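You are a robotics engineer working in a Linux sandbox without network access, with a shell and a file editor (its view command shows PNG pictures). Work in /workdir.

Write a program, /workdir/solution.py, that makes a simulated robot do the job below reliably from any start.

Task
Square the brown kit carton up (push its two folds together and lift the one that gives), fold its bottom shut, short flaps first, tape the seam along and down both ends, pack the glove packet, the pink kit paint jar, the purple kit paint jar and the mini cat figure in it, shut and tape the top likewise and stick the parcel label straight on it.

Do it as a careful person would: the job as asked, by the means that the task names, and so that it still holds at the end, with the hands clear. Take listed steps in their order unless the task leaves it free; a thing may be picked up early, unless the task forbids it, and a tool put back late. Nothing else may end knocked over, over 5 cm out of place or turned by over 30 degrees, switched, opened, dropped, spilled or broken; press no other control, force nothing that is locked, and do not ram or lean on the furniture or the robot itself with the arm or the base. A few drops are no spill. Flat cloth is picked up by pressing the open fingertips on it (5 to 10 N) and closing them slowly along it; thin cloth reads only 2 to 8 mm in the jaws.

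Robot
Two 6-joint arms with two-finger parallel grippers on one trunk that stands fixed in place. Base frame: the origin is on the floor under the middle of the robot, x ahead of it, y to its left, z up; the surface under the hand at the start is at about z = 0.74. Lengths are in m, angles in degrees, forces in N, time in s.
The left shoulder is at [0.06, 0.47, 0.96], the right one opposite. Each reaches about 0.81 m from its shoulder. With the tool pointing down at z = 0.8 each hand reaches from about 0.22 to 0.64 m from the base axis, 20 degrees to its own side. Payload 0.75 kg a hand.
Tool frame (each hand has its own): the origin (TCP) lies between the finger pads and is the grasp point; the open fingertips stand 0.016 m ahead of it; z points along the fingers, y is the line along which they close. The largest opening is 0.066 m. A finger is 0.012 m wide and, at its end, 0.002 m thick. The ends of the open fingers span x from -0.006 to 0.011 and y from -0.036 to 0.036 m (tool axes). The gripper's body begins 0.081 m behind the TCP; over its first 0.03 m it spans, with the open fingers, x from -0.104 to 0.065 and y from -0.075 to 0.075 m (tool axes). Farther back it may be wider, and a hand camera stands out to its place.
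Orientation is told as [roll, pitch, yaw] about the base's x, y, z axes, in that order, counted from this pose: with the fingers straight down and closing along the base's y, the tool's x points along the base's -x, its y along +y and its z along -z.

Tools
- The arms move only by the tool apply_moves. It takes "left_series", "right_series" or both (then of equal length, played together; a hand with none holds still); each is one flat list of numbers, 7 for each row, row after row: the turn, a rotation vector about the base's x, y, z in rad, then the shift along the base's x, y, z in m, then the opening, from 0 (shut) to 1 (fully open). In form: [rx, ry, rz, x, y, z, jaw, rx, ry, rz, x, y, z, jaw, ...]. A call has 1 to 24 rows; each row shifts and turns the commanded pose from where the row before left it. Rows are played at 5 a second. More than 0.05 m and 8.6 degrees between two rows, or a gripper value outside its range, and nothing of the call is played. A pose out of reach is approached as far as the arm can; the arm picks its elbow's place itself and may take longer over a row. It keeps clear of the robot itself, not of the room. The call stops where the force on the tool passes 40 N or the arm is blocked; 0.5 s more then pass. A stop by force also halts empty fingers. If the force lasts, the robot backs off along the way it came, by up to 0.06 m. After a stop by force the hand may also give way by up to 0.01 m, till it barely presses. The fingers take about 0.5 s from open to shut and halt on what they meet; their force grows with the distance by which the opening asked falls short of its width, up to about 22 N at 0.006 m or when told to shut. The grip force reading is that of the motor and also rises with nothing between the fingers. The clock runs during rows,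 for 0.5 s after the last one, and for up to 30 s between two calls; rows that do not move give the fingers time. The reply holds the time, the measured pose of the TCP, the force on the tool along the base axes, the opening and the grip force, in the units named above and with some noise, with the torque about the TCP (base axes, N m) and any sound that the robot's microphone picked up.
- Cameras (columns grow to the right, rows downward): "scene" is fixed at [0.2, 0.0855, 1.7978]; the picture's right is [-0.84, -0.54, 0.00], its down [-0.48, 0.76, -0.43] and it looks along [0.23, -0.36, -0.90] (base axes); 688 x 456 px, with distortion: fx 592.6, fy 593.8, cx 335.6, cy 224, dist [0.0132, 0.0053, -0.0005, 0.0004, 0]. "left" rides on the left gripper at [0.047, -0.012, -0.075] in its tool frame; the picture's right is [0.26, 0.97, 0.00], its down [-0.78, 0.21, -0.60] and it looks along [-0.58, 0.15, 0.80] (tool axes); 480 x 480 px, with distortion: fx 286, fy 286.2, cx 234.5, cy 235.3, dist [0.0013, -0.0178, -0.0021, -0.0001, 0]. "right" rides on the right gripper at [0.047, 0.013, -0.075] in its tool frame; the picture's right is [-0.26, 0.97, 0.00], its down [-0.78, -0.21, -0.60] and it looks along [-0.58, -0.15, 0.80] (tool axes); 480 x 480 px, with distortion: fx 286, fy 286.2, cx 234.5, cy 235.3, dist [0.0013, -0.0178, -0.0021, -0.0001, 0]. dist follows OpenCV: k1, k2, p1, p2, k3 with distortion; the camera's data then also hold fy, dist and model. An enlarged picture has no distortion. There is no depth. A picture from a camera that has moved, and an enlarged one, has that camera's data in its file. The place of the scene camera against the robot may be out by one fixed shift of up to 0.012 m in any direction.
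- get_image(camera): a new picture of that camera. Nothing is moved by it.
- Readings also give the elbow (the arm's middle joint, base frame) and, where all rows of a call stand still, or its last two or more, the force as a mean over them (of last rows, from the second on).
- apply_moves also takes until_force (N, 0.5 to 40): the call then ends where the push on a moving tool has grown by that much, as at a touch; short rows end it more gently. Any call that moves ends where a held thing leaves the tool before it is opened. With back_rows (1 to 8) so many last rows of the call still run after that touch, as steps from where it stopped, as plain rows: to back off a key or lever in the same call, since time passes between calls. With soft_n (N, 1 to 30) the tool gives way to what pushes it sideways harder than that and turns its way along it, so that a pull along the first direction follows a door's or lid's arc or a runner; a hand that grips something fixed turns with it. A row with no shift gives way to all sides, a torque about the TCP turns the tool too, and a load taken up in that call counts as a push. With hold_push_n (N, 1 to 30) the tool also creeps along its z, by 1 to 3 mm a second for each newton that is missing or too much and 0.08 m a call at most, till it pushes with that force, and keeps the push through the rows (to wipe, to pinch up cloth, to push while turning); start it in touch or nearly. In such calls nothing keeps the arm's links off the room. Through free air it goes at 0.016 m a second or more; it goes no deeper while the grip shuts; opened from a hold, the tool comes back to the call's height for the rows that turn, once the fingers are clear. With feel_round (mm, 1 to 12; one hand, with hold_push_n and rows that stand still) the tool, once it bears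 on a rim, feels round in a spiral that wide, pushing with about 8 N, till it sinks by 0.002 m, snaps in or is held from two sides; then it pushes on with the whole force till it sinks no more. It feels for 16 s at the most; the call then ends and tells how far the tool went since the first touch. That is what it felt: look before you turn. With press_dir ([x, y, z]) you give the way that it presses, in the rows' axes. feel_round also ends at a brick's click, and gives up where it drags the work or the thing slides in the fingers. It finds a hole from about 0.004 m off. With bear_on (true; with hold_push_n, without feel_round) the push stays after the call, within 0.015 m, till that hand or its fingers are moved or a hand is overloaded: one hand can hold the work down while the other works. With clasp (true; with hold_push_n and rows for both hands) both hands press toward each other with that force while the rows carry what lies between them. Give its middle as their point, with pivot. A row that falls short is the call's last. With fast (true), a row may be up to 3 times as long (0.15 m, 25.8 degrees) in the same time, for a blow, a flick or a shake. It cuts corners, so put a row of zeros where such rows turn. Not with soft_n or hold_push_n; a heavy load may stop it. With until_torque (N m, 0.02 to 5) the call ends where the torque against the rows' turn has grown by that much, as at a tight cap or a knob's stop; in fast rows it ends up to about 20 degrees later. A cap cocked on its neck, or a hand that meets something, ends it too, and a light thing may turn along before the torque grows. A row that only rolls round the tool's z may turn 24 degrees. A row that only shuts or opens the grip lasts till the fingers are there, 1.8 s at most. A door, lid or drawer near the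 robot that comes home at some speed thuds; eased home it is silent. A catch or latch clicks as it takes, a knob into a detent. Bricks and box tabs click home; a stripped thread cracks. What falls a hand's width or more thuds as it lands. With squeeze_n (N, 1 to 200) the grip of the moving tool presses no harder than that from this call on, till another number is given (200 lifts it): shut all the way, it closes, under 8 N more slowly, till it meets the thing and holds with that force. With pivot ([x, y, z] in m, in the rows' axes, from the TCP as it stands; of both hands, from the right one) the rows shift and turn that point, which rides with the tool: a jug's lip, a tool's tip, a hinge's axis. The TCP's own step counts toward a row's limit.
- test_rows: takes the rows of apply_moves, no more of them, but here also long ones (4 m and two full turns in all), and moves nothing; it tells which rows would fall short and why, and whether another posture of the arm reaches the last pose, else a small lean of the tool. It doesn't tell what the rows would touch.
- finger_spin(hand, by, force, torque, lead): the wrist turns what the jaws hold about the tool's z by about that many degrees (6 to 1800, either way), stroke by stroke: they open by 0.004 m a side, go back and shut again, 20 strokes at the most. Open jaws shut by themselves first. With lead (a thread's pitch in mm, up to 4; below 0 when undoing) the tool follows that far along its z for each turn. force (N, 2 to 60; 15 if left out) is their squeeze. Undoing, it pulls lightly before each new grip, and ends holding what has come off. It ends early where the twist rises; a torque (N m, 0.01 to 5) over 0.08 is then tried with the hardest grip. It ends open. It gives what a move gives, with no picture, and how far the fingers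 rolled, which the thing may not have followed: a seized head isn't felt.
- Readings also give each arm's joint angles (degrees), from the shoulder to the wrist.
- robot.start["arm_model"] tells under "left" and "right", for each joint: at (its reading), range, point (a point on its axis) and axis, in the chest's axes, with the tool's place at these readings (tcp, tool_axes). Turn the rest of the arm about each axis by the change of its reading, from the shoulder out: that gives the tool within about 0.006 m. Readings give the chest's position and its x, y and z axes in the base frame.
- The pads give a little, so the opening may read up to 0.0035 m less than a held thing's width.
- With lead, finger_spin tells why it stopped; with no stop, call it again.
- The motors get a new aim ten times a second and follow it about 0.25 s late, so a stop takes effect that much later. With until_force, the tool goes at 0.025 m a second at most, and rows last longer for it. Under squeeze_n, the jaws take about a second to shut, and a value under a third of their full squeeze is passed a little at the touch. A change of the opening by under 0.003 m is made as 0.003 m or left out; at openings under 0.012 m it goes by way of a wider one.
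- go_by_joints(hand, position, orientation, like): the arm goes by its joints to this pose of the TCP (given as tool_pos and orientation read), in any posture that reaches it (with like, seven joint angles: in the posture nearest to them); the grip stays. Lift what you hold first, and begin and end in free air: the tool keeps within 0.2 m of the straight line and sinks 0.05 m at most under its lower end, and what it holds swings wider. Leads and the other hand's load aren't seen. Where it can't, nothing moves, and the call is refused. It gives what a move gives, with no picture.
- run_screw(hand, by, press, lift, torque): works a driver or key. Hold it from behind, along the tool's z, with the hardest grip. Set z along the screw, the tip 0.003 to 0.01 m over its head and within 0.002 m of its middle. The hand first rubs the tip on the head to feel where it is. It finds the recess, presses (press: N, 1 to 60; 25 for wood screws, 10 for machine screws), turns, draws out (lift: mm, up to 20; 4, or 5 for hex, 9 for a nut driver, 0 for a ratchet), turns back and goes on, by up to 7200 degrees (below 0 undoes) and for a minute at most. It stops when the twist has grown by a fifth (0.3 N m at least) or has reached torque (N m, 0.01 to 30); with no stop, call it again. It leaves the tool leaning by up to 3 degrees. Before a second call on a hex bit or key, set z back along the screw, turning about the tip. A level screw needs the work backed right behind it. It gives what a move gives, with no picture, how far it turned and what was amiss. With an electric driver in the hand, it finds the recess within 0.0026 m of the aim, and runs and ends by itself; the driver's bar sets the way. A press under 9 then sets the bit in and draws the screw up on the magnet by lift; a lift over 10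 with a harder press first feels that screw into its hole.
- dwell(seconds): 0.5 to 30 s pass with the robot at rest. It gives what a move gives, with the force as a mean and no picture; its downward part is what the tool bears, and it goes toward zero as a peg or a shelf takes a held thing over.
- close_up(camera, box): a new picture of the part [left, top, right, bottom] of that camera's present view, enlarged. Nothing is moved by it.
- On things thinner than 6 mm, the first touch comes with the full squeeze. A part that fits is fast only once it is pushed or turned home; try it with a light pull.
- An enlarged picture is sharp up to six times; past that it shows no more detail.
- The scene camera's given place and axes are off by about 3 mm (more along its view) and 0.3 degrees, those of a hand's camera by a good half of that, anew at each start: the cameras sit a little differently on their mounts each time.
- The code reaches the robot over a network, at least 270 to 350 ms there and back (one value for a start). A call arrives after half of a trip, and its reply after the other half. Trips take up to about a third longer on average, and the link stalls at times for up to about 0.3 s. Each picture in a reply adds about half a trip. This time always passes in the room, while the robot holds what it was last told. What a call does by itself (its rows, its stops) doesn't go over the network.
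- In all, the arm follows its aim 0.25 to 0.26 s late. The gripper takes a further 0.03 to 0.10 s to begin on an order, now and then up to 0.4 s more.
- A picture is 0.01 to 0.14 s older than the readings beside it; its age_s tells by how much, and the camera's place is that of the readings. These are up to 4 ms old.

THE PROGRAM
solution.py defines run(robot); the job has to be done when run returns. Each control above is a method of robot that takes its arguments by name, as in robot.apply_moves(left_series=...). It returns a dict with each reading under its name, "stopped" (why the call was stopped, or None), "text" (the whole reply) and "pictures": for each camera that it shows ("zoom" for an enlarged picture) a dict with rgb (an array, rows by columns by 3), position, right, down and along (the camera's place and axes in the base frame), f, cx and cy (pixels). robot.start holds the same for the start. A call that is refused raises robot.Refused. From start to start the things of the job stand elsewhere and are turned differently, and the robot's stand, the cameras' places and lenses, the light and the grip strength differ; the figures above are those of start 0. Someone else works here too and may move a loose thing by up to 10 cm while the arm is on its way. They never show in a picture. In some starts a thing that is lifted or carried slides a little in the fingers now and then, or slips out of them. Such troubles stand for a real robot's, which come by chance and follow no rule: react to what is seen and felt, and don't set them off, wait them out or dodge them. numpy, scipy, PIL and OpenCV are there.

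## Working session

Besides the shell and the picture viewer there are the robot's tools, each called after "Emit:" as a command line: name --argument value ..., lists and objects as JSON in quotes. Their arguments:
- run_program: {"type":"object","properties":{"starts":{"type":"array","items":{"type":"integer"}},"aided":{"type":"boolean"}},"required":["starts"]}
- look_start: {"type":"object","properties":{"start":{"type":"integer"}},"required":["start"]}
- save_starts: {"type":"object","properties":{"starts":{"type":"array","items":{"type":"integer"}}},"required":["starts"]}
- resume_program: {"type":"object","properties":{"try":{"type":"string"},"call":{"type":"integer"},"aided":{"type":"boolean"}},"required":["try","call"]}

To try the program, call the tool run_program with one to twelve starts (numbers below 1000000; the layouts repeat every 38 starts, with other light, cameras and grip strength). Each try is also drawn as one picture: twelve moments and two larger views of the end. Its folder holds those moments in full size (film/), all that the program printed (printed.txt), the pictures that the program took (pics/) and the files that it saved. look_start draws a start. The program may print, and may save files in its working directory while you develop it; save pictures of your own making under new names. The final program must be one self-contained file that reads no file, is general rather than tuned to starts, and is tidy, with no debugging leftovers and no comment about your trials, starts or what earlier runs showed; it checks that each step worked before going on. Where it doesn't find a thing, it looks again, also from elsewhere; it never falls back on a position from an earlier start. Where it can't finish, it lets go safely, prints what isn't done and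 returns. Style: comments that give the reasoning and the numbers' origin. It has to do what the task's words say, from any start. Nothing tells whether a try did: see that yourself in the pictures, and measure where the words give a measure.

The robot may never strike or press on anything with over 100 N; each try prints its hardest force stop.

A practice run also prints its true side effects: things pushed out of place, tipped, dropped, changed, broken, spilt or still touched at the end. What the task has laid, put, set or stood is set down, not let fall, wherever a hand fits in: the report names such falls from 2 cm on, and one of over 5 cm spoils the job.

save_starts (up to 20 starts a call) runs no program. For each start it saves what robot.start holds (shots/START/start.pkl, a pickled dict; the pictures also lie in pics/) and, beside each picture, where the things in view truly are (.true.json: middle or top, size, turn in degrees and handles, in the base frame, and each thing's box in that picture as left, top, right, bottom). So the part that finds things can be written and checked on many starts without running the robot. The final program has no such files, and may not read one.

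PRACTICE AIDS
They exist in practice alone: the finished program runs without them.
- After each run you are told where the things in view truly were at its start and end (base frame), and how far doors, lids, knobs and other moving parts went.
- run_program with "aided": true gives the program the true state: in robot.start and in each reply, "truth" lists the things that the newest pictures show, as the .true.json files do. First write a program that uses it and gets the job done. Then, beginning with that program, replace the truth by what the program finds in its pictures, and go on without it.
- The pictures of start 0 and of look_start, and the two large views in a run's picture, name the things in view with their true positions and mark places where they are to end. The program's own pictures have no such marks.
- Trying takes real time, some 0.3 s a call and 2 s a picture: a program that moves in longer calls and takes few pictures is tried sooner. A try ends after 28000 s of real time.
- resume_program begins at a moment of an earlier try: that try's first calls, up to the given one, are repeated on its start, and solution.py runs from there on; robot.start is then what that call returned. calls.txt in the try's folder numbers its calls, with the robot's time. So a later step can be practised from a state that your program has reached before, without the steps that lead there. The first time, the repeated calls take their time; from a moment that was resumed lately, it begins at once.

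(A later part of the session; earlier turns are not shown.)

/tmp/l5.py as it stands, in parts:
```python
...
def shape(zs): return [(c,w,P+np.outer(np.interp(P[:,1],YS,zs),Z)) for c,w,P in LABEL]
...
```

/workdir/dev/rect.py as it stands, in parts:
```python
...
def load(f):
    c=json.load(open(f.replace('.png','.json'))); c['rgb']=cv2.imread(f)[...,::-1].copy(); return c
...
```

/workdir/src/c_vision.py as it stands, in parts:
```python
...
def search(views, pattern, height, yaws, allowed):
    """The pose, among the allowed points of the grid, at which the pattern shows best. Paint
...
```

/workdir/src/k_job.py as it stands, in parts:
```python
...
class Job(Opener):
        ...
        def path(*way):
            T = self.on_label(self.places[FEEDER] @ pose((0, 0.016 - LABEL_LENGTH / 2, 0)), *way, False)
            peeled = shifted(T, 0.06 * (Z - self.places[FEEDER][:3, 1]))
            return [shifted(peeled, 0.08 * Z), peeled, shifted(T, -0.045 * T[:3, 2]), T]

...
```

```bash
cd /workdir && cat src/x_dev.py | sed -n 1,110p; cat runs/136_start10/log.txt | head -30 | cut -c1-200; sed -n 55,90p runs/136_start10/calls.txt
```

```text
import pickle,warnings,base64,itertools,zlib,sys,traceback
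TOPCLASS=[c for c in list(globals().values()) if isinstance(c,type) and issubclass(c,Body)][-1]
warnings.simplefilter('ignore')
V=vec; P=itertools.product; HANDTEST=False
def r3(v,n=3): return np.round(np.asarray(v,float),n).tolist() if n else np.round(v).astype(int).tolist()
def mm(v): return r3(np.asarray(v)*1e3,0)
def log(*a):
    with open('log.txt','a') as f: print(*a,file=f)
def freeze(o):
    n=type(o).__name__
    if n=='View': return ('@',n,dict(K=o.K,given=o.given,T=o.T,free=np.ones(o.free.shape,np.uint8),side=None))
    if n in ('Arm','Tube','Box'): return ('@',n,freeze(o.__dict__))
    return {k:freeze(v) for k,v in o.items()} if isinstance(o,dict) else o
def thaw(o):
    if isinstance(o,tuple) and len(o)==3 and isinstance(o[0],str) and o[0]=='@':
        n=object.__new__(globals()[o[1]]); n.__dict__.update(thaw(o[2])); return n
    return {k:thaw(v) for k,v in o.items()} if isinstance(o,dict) else o
def true_tube(T):
    """T: name -> truth entry. The flat frame (6 dof) and the angle."""
    g=lambda k:T.get('brown kit carton '+k); W=[g(w+' wall')['now'] if w!='back' else 180-g('back wall')['now'] for w in ('left','right','back') if g(w+' wall')]
    if not W: return None
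    a=np.mean(W); u=V(cos(a),0,sin(a)); n=V(-sin(a),0,cos(a)); M={'front':V(0.11,0,BOARD),'back':V(0.11,0,BOARD)+0.15*u,'left':V(0,0,BOARD)+0.075*u,'right':V(0.22,0,BOARD)+0.075*u}
    O={'back':Z,'left':n,'right':-n}; A=[];B=[]
    for w,p in M.items():
        h=0.051 if w in ('front','back') else 0.047
        for end,s in (('top',1),('bottom',-1)):
            t=g(f'{w} {end} flap')
            if t: A.append(p+s*h*Y); B.append(t['pivot'])
        t=g(w+' wall')
        if t: A.append(p+O[w]*BOARD/2); B.append(t['centre'])
    if 'brown kit carton' in T: A.append(M['front']-Z*BOARD/2); B.append(T['brown kit carton']['centre'])
    if len(A)<4: return None
    A,B=np.array(A),np.array(B); R=Rotation.align_vectors(B-B.mean(0),A-A.mean(0))[0].as_matrix()
    return Tube(pose(B.mean(0)-R@A.mean(0),R),a)
def true_box(T,like,gauge):
    t=true_tube(T)
    if t is None: return None
    t.frame=gauge@t.frame
    if isinstance(like,Tube): return t
    b=t.as_box(); end='bottom'
    if b.frame[2,2]<0: b.frame=b.frame@pose((0,0,-HEIGHT),rot(Y,180)); b.skew=-b.skew; end='top'
    if b.frame[:3,0]@like.frame[:3,0]<0: b.frame=b.frame@pose(R=rot(Z,180))
    b.flaps=dict(like.flaps); b.seen=[]
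    for w in ('front','back','left','right'):
        f=T.get(f'brown kit carton {w} {end} flap')
        if f: k=min(SIDES,key=lambda k:norm(b.hinge(k,0)[:3,3]-at(gauge,f['pivot']))); b.flaps[k]=f['now']; b.seen.append(k)
    return b
def show(b):
    if b is None: return 'none'
    K=b.frame; s=f"{mm(K[:3,3])} h{heading(K[:3,0]):.1f}"+(f" tilt{np.degrees(np.arccos(min(K[2,2],1))):.0f}" if K[2,2]<0.9995 else '')
    return s+(f" a{b.angle:.1f}" if isinstance(b,Tube) else f" sk{b.skew:.1f} "+' '.join(f"{k[0]}{v:.0f}{'' if k in getattr(b,'seen',SIDES) else '?'}" for k,v in b.flaps.items()))
class Bot(TOPCLASS):
    cheat=False; verbose=False
    def __init__(s,robot,states=()):
        st=[x for x in states if abs(x['t']-robot.start['t'])<0.02] or ([min(states,key=lambda x:np.abs(x['arms']['left'][2]['q']-np.delete(robot.start['left_joint angles'],2)).sum())] if states and robot.start['t']>0 else [])
        if st:
            s.__dict__.update(thaw(st[0])); s.robot=robot; s.left,s.right=s.arms['left'],s.arms['right']; log('resumed',s.n); s.__dict__.setdefault('homes',{h:s.choose_home(h) for h in HANDS})
        else:
            s.n=0; s.t=0; s.truth={}; s.now={}; s.gauge=np.eye(4); s.done=[]; s.tag=''; TOPCLASS.__init__(s,robot); s.note(robot.start)
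    def ck(s,name):
        pickle.dump(freeze({k:v for k,v in s.__dict__.items() if k not in ('robot','left','right','last','verbose','cheat','overview')}),open(f'ck_{name}.pkl','wb')); open('cks.txt','a').write(f'{name} {s.n} {s.t:.0f}\n')
    def note(s,r):
        if r.get('truth') and r.get('pictures'):
            s.now={}
            for t in r['truth']: s.now[t['name']+('2' if t['name'] in s.now else '')]=t
            s.truth.update(s.now)
        elif r.get('truth'):
            s.now={}
            for t in r['truth']: s.now[t['name']+('2' if t['name'] in s.now else '')]=t
    def call(s,name,**k):
        r=TOPCLASS.call(s,name,**k); s.n+=1; s.t=r.get('t',s.t); s.note(r); s.last=r
        extra=[l for l in r['text'].split('\n') if l and not l.startswith(('left_','right_','chest','t:','taken')) and 'joints allow' not in l and 'of its own' not in l and 'so far' not in l and ('heard' not in l or 'thud' in l) and l!=r['stopped']]
        if extra or r['stopped']: log(s.n,'!!',re.sub(r'stopped in|: the force on the tool passed its limit|\(the readings.*stop\)|; the commanded pose.*|hand|, approached as far as the arm can','',f"{r['stopped'] or ''} {extra or ''}"),s.where())
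        for c,p in (r.get('pictures') or {}).items():
            p=dict(p,rgb=cv2.imencode('.png',np.asarray(p['rgb'],np.uint8))[1])
            pickle.dump(dict(pic=p,cam=k.get('camera'),state=freeze({k:v for k,v in s.__dict__.items() if k in ('arms','box','places','gauge','front','left_edge','overhead_fix','mounts','mount_fix','homes')}),truth=r.get('truth'),tag=s.where()),open(f'shot_{s.n:04d}.pkl','wb'))
        return r
    def where(s):
        return '>'.join(dict.fromkeys(f.name for f in traceback.extract_stack() if hasattr(TOPCLASS,f.name) and f.name not in ('call','play','move','swing','look','look_down','find_box','best')))
    def tb(s): return true_box(s.now,s.box,s.gauge)
    def say(s,tag='',hands=HANDS):
        log(s.n,tag,*[f"{h[0].upper()}{mm(s.arms[h].lag)}w{s.arms[h].width*1e3:.1f}" for h in hands],show(s.tb()))
    def rate(s,*a,**k): s.found=TOPCLASS.rate(s,*a,**k); return s.found
    def best(s,side,make,*a,**k):
        o=TOPCLASS.best(s,side,make,*a,**k); s.rate(side,[make(*o)],*a[1:4])
        if s.verbose==1 or s.found[0]<0.004: log(s.n,'best',s.where(),side,[r3(x,2) if np.ndim(x)<2 else '.' for x in o],mm(s.found[0]))
        return o
    def trace(s,*a,**k):
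        s.tr=True; r=TOPCLASS.trace(s,*a,**k); s.tr=False; return r
    def move(s,*a,**k):
        r=TOPCLASS.move(s,*a,**k)
        print(s.n,s.where(),*[f"{h[0].upper()}{mm(s.arms[h].lag)}w{s.arms[h].width*1e3:.1f}" for h in HANDS],show(s.tb()) if s.box else '',file=open('moves.txt','a'))
        return r
    def survey(s):
        TOPCLASS.survey(s); s.call('get_image',camera='scene'); t=true_tube(s.now)
        if t: s.gauge=s.box.frame@inv(standing(*t.frame[:2,3],TABLE,heading(t.frame[:3,0])))
        log('flat',show(s.box),'gauge',mm(at(s.gauge,(0.4,-0.1,TABLE))-V(0.4,-0.1,TABLE)),f'{heading(s.gauge[:3,0]):.1f} edges {s.front:.3f} {s.left_edge:.3f}',*[f'{n[:4]}{s.off(n)}' for n in s.places if n!=LEAFLET])
    def true_place(s,name,like=None):
        like=s.places[name] if like is None else like
        key={PACKET:'glove packet',CAT:'mini cat figure',FEEDER:'parcel label',EMPTY:'none',GUN:'red tape gun'}.get(name,'jar')
        L=[s.gauge@pose(t['centre'],rot(Z,t['yaw']))@pose((0.0365,0.009,0) if name==GUN else (0,0,0)) for k,t in s.now.items() if key in k and 'centre' in t]
        return min(L,key=lambda K:norm((K-like)[:3,3])) if L else None
    def off(s,name):
        K=s.true_place(name)
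        return '?' if K is None else mm((s.places[name]-K)[:2,3])+([] if 'jar' in name else [round(wrap(heading(s.places[name][:3,0])-heading(K[:3,0]),180))])
    def check_place(s,side,name):
        r=TOPCLASS.check_place(s,side,name); (r is None or s.verbose==1 or name in (GUN,FEEDER) and max(np.abs(s.off(name)) if s.off(name)!='?' else [0])>3) and log(s.n,'check',name[:4],None if r is None else 'ok',s.off(name)); return r
    def find_again(s,name):
        TOPCLASS.find_again(s,name); log(s.n,'AGAIN',name,mm(s.places[name][:3,3]),s.off(name))
    def carry(s,side,name,plan,*a):
flat [491, -47, 740] h-109.8 a2.0 gauge [-3, 3, 0] 0.3 edges 0.272 0.420 labe[3, -2, -1] tape? pink[2, -1] purp[1, -1] glov[2, -1, 0] cat [1, -3, -4]
60 DROP -1 [556, -506, 821] 83 0.0
76 AGAIN tape gun [573, -539, 787] 91 [0.3, -0.9, 0.0] true ([550, -552, 802], 82.0, 90)
76 lay
80   mv True [585, -608, 818] [0.1, 0.7, -0.7] [10, -5, 43] 66.1 ([556, -572, 789], 87.0, 90)
83   mv True [581, -633, 884] [0.1, 0.7, -0.7] [9, -4, 44] 66.1 ([556, -572, 789], 87.0, 90)
94 AGAIN tape gun [559, -575, 787] 85 [0.3, -0.9, 0.0] true ([556, -572, 789], 87.0, 90)
94 lay
99   mv True [546, -636, 778] [0.1, 0.7, -0.7] [-7, 3, 3] 66.1 ([556, -571, 789], 87.0, 90)
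104   mv True [564, -646, 873] [0.1, 0.7, -0.7] [11, -6, -2] 33.6 ([571, -587, 831], 84.0, 90)
107   mv True [379, -570, 866] [0.5, 0.6, -0.6] [10, -5, 48] 33.6 ([425, -532, 824], 26.0, 43)
114   mv True [358, -620, 898] [0.5, 0.6, -0.6] [12, -4, 48] 65.8 ([415, -562, 769], 21.0, 0)
126 AGAIN tape gun [416, -561, 769] 22 [0.0, 0.0, 1.0] true ([415, -562, 769], 21.0, 0)
139 lift failed
151 lift failed
163 lift failed
163 lay
169   mv True [357, -598, 791] [0.7, 0.2, -0.7] [-5, 0, 27] 65.8 ([415, -562, 769], 21.0, 0)
172   mv True [335, -604, 855] [0.7, 0.2, -0.7] [-2, 5, 26] 65.8 ([415, -562, 769], 21.0, 0)
184 AGAIN tape gun [416, -562, 769] 22 [0.0, 0.0, 1.0] true ([415, -562, 769], 21.0, 0)
197 lift failed
209 lift failed
221 lift failed
221 lay
227   mv True [360, -603, 792] [0.7, 0.2, -0.7] [-3, -4, 28] 65.8 ([415, -562, 769], 21.0, 0)
230   mv True [337, -607, 858] [0.7, 0.2, -0.7] [-1, 2, 29] 65.8 ([415, -562, 769], 21.0, 0)
242 AGAIN tape gun [416, -561, 769] 22 [0.0, 0.0, 1.0] true ([415, -562, 769], 21.0, 0)
255 lift failed
267 lift failed
267 RETRY Trying again, as the tape gun cannot be picked up. <lambda>>take_gun
55 118.3 s apply_moves
56 122.6 s apply_moves
57 125.0 s apply_moves
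58 126.2 s apply_moves
59 127.5 s apply_moves
60 129.6 s apply_moves
61 131.0 s apply_moves
62 132.4 s apply_moves
63 134.3 s apply_moves
64 135.7 s apply_moves
65 136.9 s apply_moves
66 141.6 s apply_moves
67 141.9 s close_up
68 144.6 s apply_moves
69 144.9 s get_image
70 148.5 s apply_moves
71 148.9 s get_image
72 152.7 s apply_moves
73 153.0 s get_image
74 157.1 s apply_moves
75 157.4 s get_image
76 159.8 s apply_moves
77 168.6 s apply_moves
78 169.6 s apply_moves
79 171.8 s apply_moves
80 172.7 s get_image
81 174.3 s apply_moves
82 175.9 s apply_moves
83 176.2 s get_image
84 180.1 s apply_moves
85 180.4 s close_up
86 183.3 s apply_moves
87 183.6 s get_image
88 187.1 s apply_moves
89 187.4 s get_image
90 191.2 s apply_moves
```

```bash
cd /workdir && grep -rhoE ".{0,160}(of its own|joints allow|so far).{0,160}" runs/0[2-8]*/printed.txt runs/0[2-8]*/log.txt 2>/dev/null | sed -E 's/[0-9.]+/N/g' | sort | uniq -c | sort -rn | head -12; grep -n "lost" src/*.py | grep -v gun_lost; grep -n "def go_home" -A22 src/*.py; sed -n 1,40p runs/136_start10/moves.txt | cut -c1-150
```

```text
src/b_motion.py:21:        self.lost = False  # whether the robot's own aim is known only roughly
src/b_motion.py:122:            arm.lost = True
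src/b_motion.py:238:        arm.sent, arm.lost = T, False
src/e_eyes.py:158:            if self.arms[side].lost:
src/e_eyes.py:154:    def go_home(self, *sides):
src/e_eyes.py-155-        for side in sides:
src/e_eyes.py-156-            if norm(self.arms[side].goal - self.homes[side]) > 0.001:
src/e_eyes.py-157-                self.travel(side, self.homes[side], self.around())
src/e_eyes.py-158-            if self.arms[side].lost:
src/e_eyes.py-159-                self.jump(side, self.arms[side].aim)
src/e_eyes.py-160-
src/e_eyes.py-161-    def look_round(self, side, stations):
src/e_eyes.py-162-        """Views from those of these stations that the hand has room for."""
src/e_eyes.py-163-        views = []
src/e_eyes.py-164-        self.go_home(OTHER[side])
src/e_eyes.py-165-        for eye, target, roll in stations:
src/e_eyes.py-166-            T = self.aim_camera(side, eye, (*target, TABLE), roll)
src/e_eyes.py-167-            if self.rate(side, [[T]], self.around(), OPENING)[0] > 0.012:
src/e_eyes.py-168-                self.travel(side, T, self.around(), OPENING)
src/e_eyes.py-169-                views.append(self.look(side))
src/e_eyes.py-170-        return views
src/e_eyes.py-171-
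src/e_eyes.py-172-    def look_everywhere(self):
src/e_eyes.py-173-        views = [self.look('scene'), self.look_down(vec(0.45, -0.23, TABLE), 0.25), self.look_down(vec(0.45, 0.17, 0.77), 0.22)]
src/e_eyes.py-174-        views += [view for side in HANDS for view in self.look_round(side, SURVEY[side])]
src/e_eyes.py-175-        self.go_home(*HANDS)
src/e_eyes.py-176-        return views
49 take_gun>lift_gun L[-4, 2, 2]w66.1 R[3, 0, 0]w49.9 [490, -47, 740] h-109.7 a2.0
51 take_gun>lift_gun>descend L[-4, 2, 2]w66.1 R[-3, -1, 1]w49.9 [490, -47, 740] h-109.7 a2.0
55 take_gun>lift_gun>shift L[-4, 2, 2]w66.1 R[-4, 2, -14]w21.7 [490, -47, 740] h-109.7 a2.0
58  L[-4, 2, 2]w66.1 R[1, 1, -2]w65.5 [490, -47, 741] h-109.6 a2.0
59 shift L[-4, 2, 2]w66.1 R[-2, 0, -3]w65.5 [490, -47, 740] h-109.7 a2.0
62 withdraw>let_go>back_off L[-1, -1, -2]w40.0 R[-2, 1, -2]w0.0 [490, -47, 740] h-109.7 a2.0
64 withdraw>let_go>back_off L[-1, -2, 0]w40.0 R[-1, 1, 0]w40.0 [490, -47, 741] h-109.6 a2.0
79 move_gun>insist>take_gun>lay_gun>descend L[-2, 0, -2]w40.0 R[10, -5, 43]w66.1 [490, -47, 740] h-109.7 a2.0
82 move_gun>insist>take_gun>lay_gun>back_off L[-2, 0, -2]w40.0 R[9, -4, 44]w66.1 [490, -47, 741] h-109.6 a2.0
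98 move_gun>insist>take_gun>lay_gun>descend L[-2, 0, -2]w40.0 R[-7, 3, 3]w66.1 [490, -47, 741] h-109.6 a2.0
103 move_gun>insist>take_gun>lay_gun L[-2, 0, -2]w40.0 R[11, -6, -2]w33.6 [490, -47, 741] h-109.6 a2.0
106 move_gun>insist>take_gun>lay_gun L[-2, 0, -2]w40.0 R[10, -5, 48]w33.6 [490, -47, 740] h-109.7 a2.0
108 move_gun>insist>take_gun>lay_gun>lower L[-2, 0, -2]w40.0 R[10, -4, 47]w33.6 [490, -47, 740] h-109.7 a2.0
109 move_gun>insist>take_gun>lay_gun>lower L[-2, 0, -2]w40.0 R[10, -4, 47]w33.6 [490, -47, 740] h-109.7 a2.0
110 move_gun>insist>take_gun>lay_gun>lower L[-2, 0, -2]w40.0 R[10, -4, 48]w33.6 [490, -47, 740] h-109.7 a2.0
111 move_gun>insist>take_gun>lay_gun>lower L[-2, 0, -2]w40.0 R[12, -5, 50]w33.6 [490, -47, 740] h-109.7 a2.0
113 move_gun>insist>take_gun>lay_gun>back_off L[-2, 0, -2]w40.0 R[12, -4, 48]w65.8 [490, -47, 741] h-109.6 a2.0
133 move_gun>insist>take_gun>lift_gun L[-2, 0, -2]w40.0 R[7, -8, 35]w49.6 [490, -47, 741] h-109.6 a2.0
137 move_gun>insist>take_gun>lift_gun>descend L[-2, 0, -2]w40.0 R[6, -8, 35]w49.6 [490, -47, 741] h-109.6 a2.0
139 move_gun>insist>take_gun>lift_gun L[-2, 0, -2]w40.0 R[6, -3, 33]w49.6 [490, -47, 741] h-109.6 a2.0
145 move_gun>insist>take_gun>lift_gun L[-2, 0, -2]w40.0 R[2, -2, 32]w49.6 [490, -47, 741] h-109.6 a2.0
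149 move_gun>insist>take_gun>lift_gun>descend L[-2, 0, -2]w40.0 R[10, -10, 37]w49.6 [490, -47, 741] h-109.6 a2.0
151 move_gun>insist>take_gun>lift_gun L[-2, 0, -2]w40.0 R[10, -6, 35]w49.6 [490, -47, 741] h-109.6 a2.0
157 move_gun>insist>take_gun>lift_gun L[-2, 0, -2]w40.0 R[4, -9, 35]w49.6 [490, -47, 741] h-109.6 a2.0
161 move_gun>insist>take_gun>lift_gun>descend L[-2, 0, -2]w40.0 R[6, -10, 34]w49.6 [490, -47, 741] h-109.6 a2.0
163 move_gun>insist>take_gun>lift_gun L[-2, 0, -2]w40.0 R[5, -5, 33]w49.6 [490, -47, 741] h-109.6 a2.0
168 move_gun>insist>take_gun>lay_gun>descend L[-2, 0, -2]w40.0 R[-5, 0, 27]w65.8 [490, -47, 741] h-109.6 a2.0
171 move_gun>insist>take_gun>lay_gun>back_off L[-2, 0, -2]w40.0 R[-2, 5, 26]w65.8 [490, -47, 741] h-109.6 a2.0
191 move_gun>insist>take_gun>lift_gun L[-2, 0, -2]w40.0 R[2, -4, 31]w49.6 [490, -47, 741] h-109.6 a2.0
195 move_gun>insist>take_gun>lift_gun>descend L[-2, 0, -2]w40.0 R[8, -10, 34]w49.6 [490, -47, 741] h-109.6 a2.0
197 move_gun>insist>take_gun>lift_gun L[-2, 0, -2]w40.0 R[10, -4, 33]w49.6 [490, -47, 741] h-109.6 a2.0
203 move_gun>insist>take_gun>lift_gun L[-2, 0, -2]w40.0 R[6, -6, 34]w49.6 [490, -47, 741] h-109.6 a2.0
207 move_gun>insist>take_gun>lift_gun>descend L[-2, 0, -2]w40.0 R[7, -11, 35]w49.6 [490, -47, 741] h-109.6 a2.0
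209 move_gun>insist>take_gun>lift_gun L[-2, 0, -2]w40.0 R[7, -5, 35]w49.6 [490, -47, 741] h-109.6 a2.0
215 move_gun>insist>take_gun>lift_gun L[-2, 0, -2]w40.0 R[6, -7, 35]w49.6 [490, -47, 741] h-109.6 a2.0
219 move_gun>insist>take_gun>lift_gun>descend L[-2, 0, -2]w40.0 R[6, -8, 35]w49.6 [490, -47, 741] h-109.6 a2.0
221 move_gun>insist>take_gun>lift_gun L[-2, 0, -2]w40.0 R[6, -3, 33]w49.6 [490, -47, 741] h-109.6 a2.0
226 move_gun>insist>take_gun>lay_gun>descend L[-2, 0, -2]w40.0 R[-3, -4, 28]w65.8 [490, -47, 741] h-109.6 a2.0
229 move_gun>insist>take_gun>lay_gun>back_off L[-2, 0, -2]w40.0 R[-1, 2, 29]w65.8 [490, -47, 741] h-109.6 a2.0
249 move_gun>insist>take_gun>lift_gun L[-2, 0, -2]w40.0 R[6, -6, 34]w49.6 [490, -47, 741] h-109.6 a2.0
```

```bash
cd /workdir && cat dev/lib.py | head -60; ls runs/136_start21/shot_01[4-6]*.pkl; python3 - <<'EOF'
import sys; sys.path.insert(0,'dev')
from lib import *
import pickle,glob
ims=[]
for f in sorted(glob.glob('runs/136_start21/shot_01[5-6]*.pkl'))[:8]:
    d=pickle.load(open(f,'rb')); im=cv2.imdecode(d['pic']['rgb'],1); print(f,d['cam'],d['tag'],im.shape); ims.append(cv2.resize(im,(400,int(400*im.shape[0]/im.shape[1]))))
H=max(i.shape[0] for i in ims); ims=[np.pad(i,((0,H-i.shape[0]),(0,0),(0,0))) for i in ims]
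while len(ims)%4: ims.append(ims[0]*0)
cv2.imwrite('v/a.png',np.vstack([np.hstack(ims[i:i+4]) for i in range(0,len(ims),4)])[...,::-1])
EOF
```

```text
import glob as _g
for _f in sorted(_g.glob('/workdir/src/[a-x]_*.py')): exec(compile(open(_f).read(),_f,'exec'))
np.set_printoptions(precision=3,suppress=True,linewidth=170)
exec(open('/workdir/dev/data.py').read())
runs/136_start21/shot_0141.pkl
runs/136_start21/shot_0143.pkl
runs/136_start21/shot_0145.pkl
runs/136_start21/shot_0147.pkl
runs/136_start21/shot_0151.pkl
runs/136_start21/shot_0155.pkl
runs/136_start21/shot_0157.pkl
runs/136_start21/shot_0159.pkl
runs/136_start21/shot_0161.pkl
runs/136_start21/shot_0163.pkl
runs/136_start21/shot_0165.pkl
runs/136_start21/shot_0151.pkl scene move_gun>insist>take_gun>lay_gun>descend (456, 688, 3)
runs/136_start21/shot_0155.pkl scene move_gun>insist>take_gun>lay_gun>back_off (456, 688, 3)
runs/136_start21/shot_0157.pkl scene move_gun>insist>take_gun>lay_gun>find_again>look_closer (452, 688, 3)
runs/136_start21/shot_0159.pkl right move_gun>insist>take_gun>lay_gun>find_again>look_closer>look_round (480, 480, 3)
runs/136_start21/shot_0161.pkl right move_gun>insist>take_gun>lay_gun>find_again>look_closer>look_round (480, 480, 3)
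runs/136_start21/shot_0163.pkl right move_gun>insist>take_gun>lay_gun>find_again>look_closer>look_round (480, 480, 3)
runs/136_start21/shot_0165.pkl right move_gun>insist>take_gun>lay_gun>find_again>look_closer>look_round (480, 480, 3)
```

View /workdir/v/a.png

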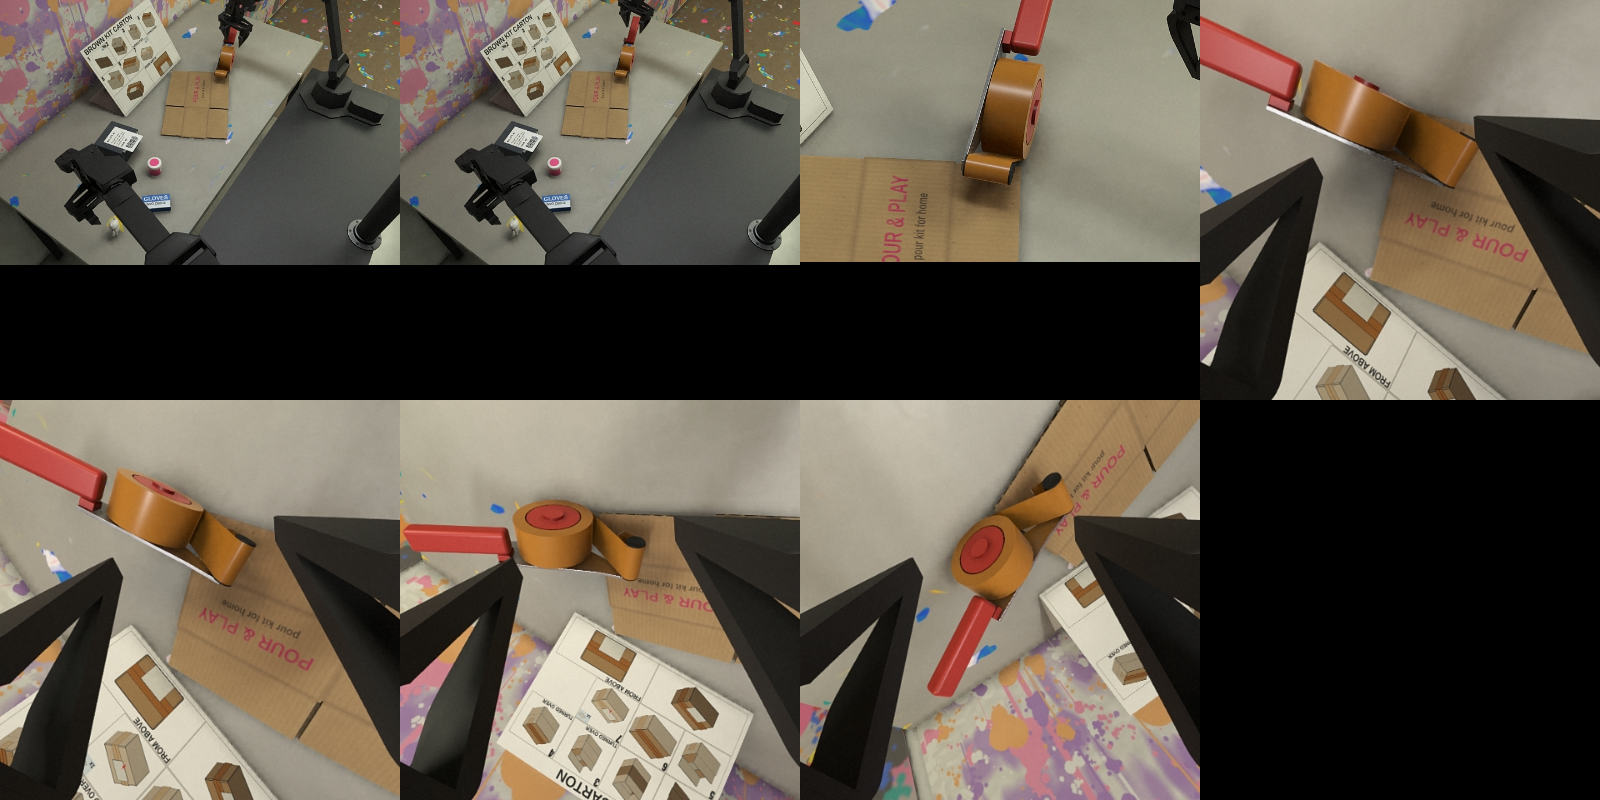

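```bash
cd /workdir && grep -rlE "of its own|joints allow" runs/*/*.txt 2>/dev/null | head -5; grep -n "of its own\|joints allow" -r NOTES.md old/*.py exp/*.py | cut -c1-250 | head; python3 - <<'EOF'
import sys; sys.path.insert(0,'dev')
from lib import *
import pickle,glob
for n in (75,80,83,85,87):
    d=pickle.load(open(f'runs/136_start10/shot_{n:04d}.pkl','rb')); a=d['state']['arms']['right'][2]
    print(n,'q',a['q'],'aim',a['aim'],'bias',a['bias'],'sent',a['sent'][:3,3],'read',a['read_pose'][:3,3],a['lost'])
EOF
```

```text
runs/004_start4/printed.txt
runs/007_start4/log.txt
old/final_123.py:564:        """Goes up and back, which needs less reach than straight up, or else as the joints allow.
old/final_123.py:2024:        or stays silent, it goes back and presses harder; such a patch has a snap of its own."""
old/final_127.py:564:        """Goes up and back, which needs less reach than straight up, or else as the joints allow.
old/final_127.py:2069:        or stays silent, it goes back and presses harder; such a patch has a snap of its own."""
old/final_133.py:564:        """Goes up and back, which needs less reach than straight up, or else as the joints allow.
old/final_133.py:2108:        or stays silent, it goes back, aims aside and presses harder; such a patch has a snap of its own."""
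old/x_base_v1.py:67:        extra=[l for l in r['text'].split('\n') if not l.startswith(('left_','right_','chest','t:','taken')) and 'joints allow' not in l and 'of its own' not in l and 'so far' not in l and l!=r['stopped']]
old/x_dev.py:50:        extra=[l for l in r['text'].split('\n') if l and not l.startswith(('left_','right_','chest','t:','taken')) and 'joints allow' not in l and 'of its own' not in l and 'so far' not in l and 'heard' not in l and l!=r['stopped']]
75 q [-34.7  11.4  99.5  29.   85.5  -8.7] aim [-34.998  11.732  98.942  29.106  86.184  -8.805] bias [0. 0. 0. 0. 0. 0.] sent [ 0.404 -0.592  0.981] read [ 0.403 -0.59   0.966] False
80 q [-28.6  59.3  50.7  40.2  87.7  62.8] aim [-28.188  63.305  51.066  38.644  86.379  60.152] bias [ 0.    -0.124 -0.309  0.116  0.     0.   ] sent [ 0.577 -0.607  0.778] read [ 0.583 -0.609  0.813] False
83 q [-31.   57.4  41.5  39.9  97.9  68.7] aim [-30.602  59.599  45.455  37.923  94.988  64.378] bias [ 0.    -0.124 -0.309  0.116  0.     0.   ] sent [ 0.576 -0.635  0.862] read [ 0.58  -0.634  0.879] False
85 q [  9.2 -23.  109.4   1.4  93.5  11.1] aim [ 12.942 -24.846 120.409  -1.603  84.437  14.672] bias [0. 0. 0. 0. 0. 0.] sent [ 0.281 -0.425  1.033] read [ 0.294 -0.427  1.079] False
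87 q [  9.3  48.4  25.1 -23.8 118.4 -49.3] aim [ 10.401  37.781  54.809 -22.372  99.056 -41.126] bias [0. 0. 0. 0. 0. 0.] sent [ 0.559 -0.458  0.975] read [ 0.571 -0.458  1.019] False
```

```bash
cd /workdir && grep -hE "of its own|joints allow|so far" runs/004_start4/printed.txt runs/007_start4/log.txt | cut -c1-500 | head -8; sed -n 110,187p src/x_dev.py | cut -c1-260; grep -n "def insist" -A22 src/*.py
```

```text
right joints allow a turn about the tool's z of: [170.0, -180.0]
dict_keys(['stopped', 'text', 't', 'left_tool_pos', 'left_orientation', 'left_wrist_force', 'left_mean force', 'left_wrist_torque', 'left_grip_width', 'left_finger_force', 'left_joint angles', 'left_elbow', 'right_tool_pos', 'right_orientation', 'right_wrist_force', 'right_mean force', 'right_wrist_torque', 'right_grip_width', 'right_finger_force', 'right_joint angles', 'right_elbow', "right joints allow a turn about the tool's z of", 'chest position', 'chest axes', 'truth', 'pictures']) dict_ke
3 close_up !! None ['2.66 times; it has an f, cx and cy of its own']
5 close_up !! None ['2.66 times; it has an f, cx and cy of its own']
7 close_up !! None ['2.66 times; it has an f, cx and cy of its own']
9 close_up !! None ['2.66 times; it has an f, cx and cy of its own']
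12 close_up !! None ['10.33 times; it has an f, cx and cy of its own']
14 close_up !! None ['4.23 times; it has an f, cx and cy of its own']
    def carry(s,side,name,plan,*a):
        r=TOPCLASS.carry(s,side,name,plan,*a); (not r or s.verbose==1) and log(s.n,'carry',side,name[:4],r,mm(plan[2][:3,3]),'lean',round(np.degrees(np.arccos(min(1,-plan[0][2,2]))))); return r
    def report(s,t): log(s.n,'RETRY',t,traceback.format_exc().count('') and '>'.join(f.name for f in traceback.extract_tb(sys.exc_info()[2])[1:]))
    def find_box(s,**k):
        K=s.box.frame; est=dict(getattr(s.box,'flaps',{})); s.fb=getattr(s,'fb',int(s.left.q[0]*100))+1
        if HANDTEST and s.fb%3==0: s.hand_test(HANDS[s.fb%2],k)
        try: TOPCLASS.find_box(s,**k)
        finally:
            t=s.tb(); b=s.box; e=''
            if t:
                m=FLAT_MIDDLE if isinstance(b,Tube) else 0*X; d=(at(b.frame,m)-at(t.frame,m))[:2]; h=wrap(heading(b.frame[:3,0])-heading(t.frame[:3,0]))
                if norm(d)>0.003 or abs(h)>1.2: e+=f' ERR{mm(d)},{h:.1f}'
                e+=''.join(f' {n[0]}~{b.flaps[n]:.0f}' for n in est if abs(b.flaps[n]-t.flaps[n])>5)+(f' a~{b.angle:.0f}' if not est and abs(b.angle-t.angle)>5 else '')
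                d=(t.frame-K)[:2,3]; h=wrap(heading(t.frame[:3,0])-heading(K[:3,0]))
                if norm(d)>0.008 or abs(h)>3: e+=f' moved{mm(d)},{h:.0f}'
            log(s.n,s.where().replace('>insist','').split('>')[-1][:9],re.sub(r', (7[34].|91.|84.)\]',']',show(t)+e).replace(', ',','))
    def hand_test(s,side,k):
        s.go_home(*HANDS); tube=isinstance(s.box,Tube); v=s.look_from_hand(side,at(s.box.frame,(0.15,0,0.03) if tube else 0*X))
        if not v: return log(s.n,'HAND',side,'no room')
        S=s.sight(v); G=[Tube(s.box.frame,a) for a in (88,45,2)] if tube else [s.box]; b=S.fit(G,k); t=s.tb()
        e=t and (mm((b.frame-t.frame)[:2,3]),round(wrap(heading(b.frame[:3,0])-heading(t.frame[:3,0])),1),round(b.angle-t.angle) if tube else [round(b.flaps[n]-t.flaps[n]) for n in SIDES])
        print(s.n,side[0],s.where().replace('>insist','').split('>')[-1][:9],S.believes(b),f'{S.area(b):.2f} {S.edges(b.parts()):.2f}',e,file=open('hand.txt','a'))
    def unbend(s,st,fl,*a):
        t=s.tb(); TOPCLASS.unbend(s,st,fl,*a)
        if s.verbose==1: log(s.n,'unbend',*[f'{n} est {abs(s.box.flaps[n])*1.445+17:.0f} true {t.flaps[n] if t else 0:.0f}' for n in fl.values()])
    def plan_room(s): r=TOPCLASS.plan_room(s); any(r) and log(s.n,'ROOM',r); return r
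    def push_feeder(s,g,w): n=FEEDER if FEEDER in s.places else EMPTY; a=s.places[n]; TOPCLASS.push_feeder(s,g,w); a is not s.places[n] and log(s.n,'pushed',mm(at(inv(g),s.places[n][:3,3])),round(heading((inv(g)@s.places[n])[:3,0])))
    def pin_ledge(s,w,h): r=TOPCLASS.pin_ledge(s,w,h); log(s.n,'pin',*w,f'h{h*1e3:.1f} miss {r*1e3:.1f} e{s.err*1e3:.0f}',mm(s.left.lag)); return r
    def feel_table(s,*a): s.err=TOPCLASS.feel_table(s,*a); return s.err
    def true_gun(s):
        t=s.now.get('red tape gun'); N=s.right.tcp@inv(GUN_HOLD)
        if not t: return None
        c,h=at(s.gauge,t['centre']),at(s.gauge,t['handles'][0])
        f=lambda p:np.r_[(N[:3,:3]@spin(p)@V(-.0936,-.0176,0)-(h-c))*1e3,np.degrees(np.arccos((N[:3,:3]@spin(p))[2,2]))-t['tilt'],p*0.01]
        p=least_squares(f,np.ones(3)*.1).x; R=N[:3,:3]@spin(p); s.inhand=p
        return pose(c+R@V(.0365,.009,0),R)
    def gunsay(s,tag='',face=None,file='log.txt'):
        log=lambda *a:print(*a,file=open(file,'a'))
        G=s.true_gun(); b=s.tb()
        if G is None or b is None: return log(s.n,tag,'?')
        N=s.right.tcp@inv(GUN_HOLD); p=at(inv(b.frame),at(G,ROLLER))
        if face: p=V((p-face[0])@face[1],p[1],(p-face[0])@face[2])
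        log(s.n,tag,mm(p),'in hand',r3(s.inhand,0),mm(at(inv(N),at(G,ROLLER))-ROLLER),'box',mm(at(inv(s.box.frame),b.frame[:3,3])))
    def sight_gun(s):
        TOPCLASS.sight_gun(s); G=s.true_gun(); log(s.n,f'sight droop {-np.degrees(turn_between(GUN_HOLD,s.hold))[1]:.1f}','' if G is None else f'true {s.inhand[1]:.1f}')
    def roll(s,face,along,slope,off):
        r=TOPCLASS.roll(s,face,along,slope,off); k='F' if face is END else 'S'
        if isinstance(s.verbose,str) and k in s.verbose: s.gunsay(f'{k} {along*1e3:.0f} {off*1e3:.0f} {r or ""}',face)
        s.gunsay(f'{k} {along*1e3:.0f} {off*1e3:.0f} {r or ""}',face,'rolls.txt')
        s.tag+=(' '+k if off>0.01 and s.tag[-1:]!=k else '')+''.join(f" {'' if x=='rip' else x}{along*1e3:.0f}" for x in r)
        if r and off<0.01 and 'red tape gun' in s.now and s.tb(): G=s.true_gun(); s.lat=getattr(s,'lat',[])+[(at(inv(s.tb().frame),at(G,ROLLER))[1]*1e3,s.inhand[2])]
        return r
    def seam_taped(s): r=TOPCLASS.seam_taped(s); t=s.tb(); t and r!=(t.flaps['left']>80) and log(s.n,'TAPE CHECK WRONG',r); return r
    def travel(s,side,T,boxes,width=None):
        q=s.arms[side].joints_for(T,0.005); c=1 if q is None else s.room(side,boxes,width).clearance(q)
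        c<0.003 and log(s.n,'tight travel',s.where(),side,mm(c)); return TOPCLASS.travel(s,side,T,boxes,width)
    def tape(s):
        s.tag=''; s.lat=[]
        try: return TOPCLASS.tape(s)
        finally: log(s.n,'tape',re.sub(r'(?<=\d) (?=-?\d)',',',s.tag),*(['| lat,rot',r3(np.min(s.lat,0),0),r3(np.max(s.lat,0),0)] if s.lat else []))
    def pack(s): TOPCLASS.pack(s); s.go_home(*HANDS); s.look_down(s.box.frame[:3,3],0.15); s.inbox()
    def stick_label(s):
        TOPCLASS.stick_label(s); t=s.now.get('parcel label'); K=s.tb().frame; log(s.n,'LABEL',t and (mm(at(inv(K)@s.gauge,t['centre'])),round(wrap(t['yaw']+heading(s.gauge[:3,0])-heading(K[:3,0])+90,180)-90*0),t['tilt']))
    def find_label(s,v,pat,near):
        r=TOPCLASS.find_label(s,v,pat,near); t=s.now.get('parcel label'); K=s.box.frame
        log(s.n,f'label seen {r[0]:.2f}',mm(at(inv(K),r[1][:3,3])),round(wrap(heading((inv(K)@r[1])[:3,0])+90,180),1),'true',t and (mm(at(inv(K)@s.gauge,t['centre'])),round(wrap(t['yaw']+heading(s.gauge[:3,0])-heading(K[:3,0])+90,180)),t['tilt']),s.label_hold,
    def seal_bottom(s): s.seal()
    def seal_top(s): s.seal()
    def inbox(s):
        log(s.n,'in box',[(k[:5],mm(at(inv(s.box.frame)@s.gauge,V(*t['centre']))),round(wrap(t['yaw']-heading(s.box.frame[:3,0]),180)),t['tilt']) for k,t in s.now.items() if ('jar' in k or 'cat' in k or 'glove' in k) and 'centre' in t])
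    def steps(s,*names):
        for n in names:
            if n in s.done: continue
            try: getattr(s,n)()
            except Exception as e: log('TROUBLE' if isinstance(e,Trouble) else 'ERROR',n,repr(e),'>'.join(f'{f.name}' for f in traceback.extract_tb(e.__traceback__)[1:]),'' if isinstance(e,Trouble) else traceback.extract_tb(e.__traceback__)[-1].line); s.call('
            s.done.append(n); s.ck(n)
        return True
ALL='survey make_room square_up shut_bottom seal_bottom swivel flip fill shut_top seal_top take_label stick_label put_back'.split()
src/g_fold.py:15:    def insist(self, step, done, fault, tries=3, **swings):
src/g_fold.py-16-        """Does a step until the carton is seen to be as wanted. If the step breaks off, the hands
src/g_fold.py-17-        let go, and it begins anew from what is then seen."""
src/g_fold.py-18-        for _ in range(tries):
src/g_fold.py-19-            if done():
src/g_fold.py-20-                return
src/g_fold.py-21-            try:
src/g_fold.py-22-                step()
src/g_fold.py-23-            except Trouble as trouble:
src/g_fold.py-24-                self.report(f'Trying again, as {trouble}.')
src/g_fold.py-25-                self.withdraw()
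src/g_fold.py-26-            self.find_box(**swings)
src/g_fold.py-27-        if not done():
src/g_fold.py-28-            raise Trouble(fault)
src/g_fold.py-29-
src/g_fold.py-30-    def report(self, text):
src/g_fold.py-31-        print(text)
src/g_fold.py-32-
src/g_fold.py-33-    def withdraw(self):
src/g_fold.py-34-        """Frees the empty hands from the carton, and puts the gun back."""
src/g_fold.py-35-        for side, arm in self.arms.items():
src/g_fold.py-36-            if not len(arm.load) and norm(arm.goal - self.homes[side]) > 0.001:
src/g_fold.py-37-                self.let_go(side)
```

```bash
cd /workdir && python3 - <<'EOF'
import glob,re
# look for persistent large free-air lags in all harness runs
import collections
hits=[]
for f in sorted(glob.glob('runs/1[0-3]*_start*/moves.txt')):
    L=[l for l in open(f)]
    for side in 'LR':
        run=0
        for l in L:
            m=re.search(side+r'\[(-?\d+), (-?\d+), (-?\d+)\]',l)
            if not m: continue
            v=[int(x) for x in m.groups()]
            big=sum(x*x for x in v)**.5>22
            run=run+1 if big else 0
            if run==25: hits.append((f,side,l[:110].strip()))
for h in hits: print(*h)
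print(len(glob.glob('runs/1[0-3]*_start*/moves.txt')))
EOF
```

```text
runs/107_start4/moves.txt L 423 seal>insist>fold_long>bend>trace L[16, 5, 35]w0.0 R[12, -1, 26]w0.0 [450, -139, 916] h120.0 sk2.2 n90 f99
runs/107_start5/moves.txt L 153 square_up>insist>lift_fold>trace L[12, -7, 23]w0.0 R[3, -2, 8]w66.0 [530, -34, 740] h-106.1 a135.0
runs/108_start0/moves.txt L 297 square_up>insist>lift_fold>trace L[7, -10, 24]w0.0 R[8, -1, 1]w65.5 [534, -79, 740] h-103.2 a128.2
runs/108_start11/moves.txt L 189 square_up>insist>lift_fold>trace L[6, -9, 22]w0.0 R[5, -1, 2]w66.0 [509, -55, 740] h-103.5 a130.1
runs/109_start1/moves.txt L 161 square_up>insist>lift_fold L[7, -7, 21]w0.0 R[3, 1, 3]w66.0 [571, -59, 740] h-117.5 a2.0
runs/109_start1/moves.txt L 214 square_up>insist>lift_fold L[14, -5, 21]w0.0 R[3, 2, 4]w66.0 [590, -65, 740] h-117.8 a83.2
runs/109_start1/moves.txt L 386 seal>insist>fold_long>bend>trace L[39, 26, 17]w4.0 R[-6, 6, 18]w0.0 [412, -82, 920] h127.1 tilt6 sk-0.7 n8
runs/109_start1/moves.txt L 441 seal>insist>fold_long>bend>trace L[36, 22, 23]w4.0 R[-8, 4, 12]w0.0 [403, -86, 922] h126.5 tilt9 sk-0.3 n8
runs/109_start15/moves.txt L 230 square_up>insist>lift_fold L[13, -6, 21]w0.0 R[0, 1, 1]w65.6 [551, -83, 740] h-105.9 a90.4
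runs/109_start16/moves.txt L 162 square_up>insist>back_off L[11, -6, 21]w0.0 R[2, 0, 2]w65.7 [527, 8, 740] h-92.2 a83.2
runs/109_start2/moves.txt L 169 square_up>insist>back_off L[8, -8, 21]w0.0 R[2, 1, 0]w65.9 [522, 12, 740] h-89.8 a81.9
runs/109_start5/moves.txt L 160 square_up>insist>lift_fold L[11, -7, 21]w0.0 R[-2, 1, 0]w66.0 [528, -41, 740] h-107.5 a89.8
runs/109_start7/moves.txt L 246 square_up>insist>lift_fold>trace L[12, -6, 22]w0.0 R[2, -2, 6]w65.9 [555, -88, 740] h-108.7 a135.0
runs/109_start9/moves.txt L 228 square_up>insist>back_off L[11, -6, 24]w0.0 R[2, 2, 10]w66.0 [570, 57, 740] h-109.9 a40.8
runs/109_start9/moves.txt L 306 square_up>insist>lift_fold L[12, -6, 21]w0.0 R[4, 6, 4]w66.0 [546, -38, 740] h-113.7 a84.7
runs/109_start9/moves.txt L 349 shut_bottom>insist>begin_bottom>fold_short>fold>bend>trace L[3, -8, 43]w0.0 R[3, -1, -3]w2.3 [335, -74, 91
runs/136_start10/moves.txt R 219 move_gun>insist>take_gun>lift_gun>descend L[-2, 0, -2]w40.0 R[6, -8, 35]w49.6 [490, -47, 741] h-109.6 a2.0
188
```

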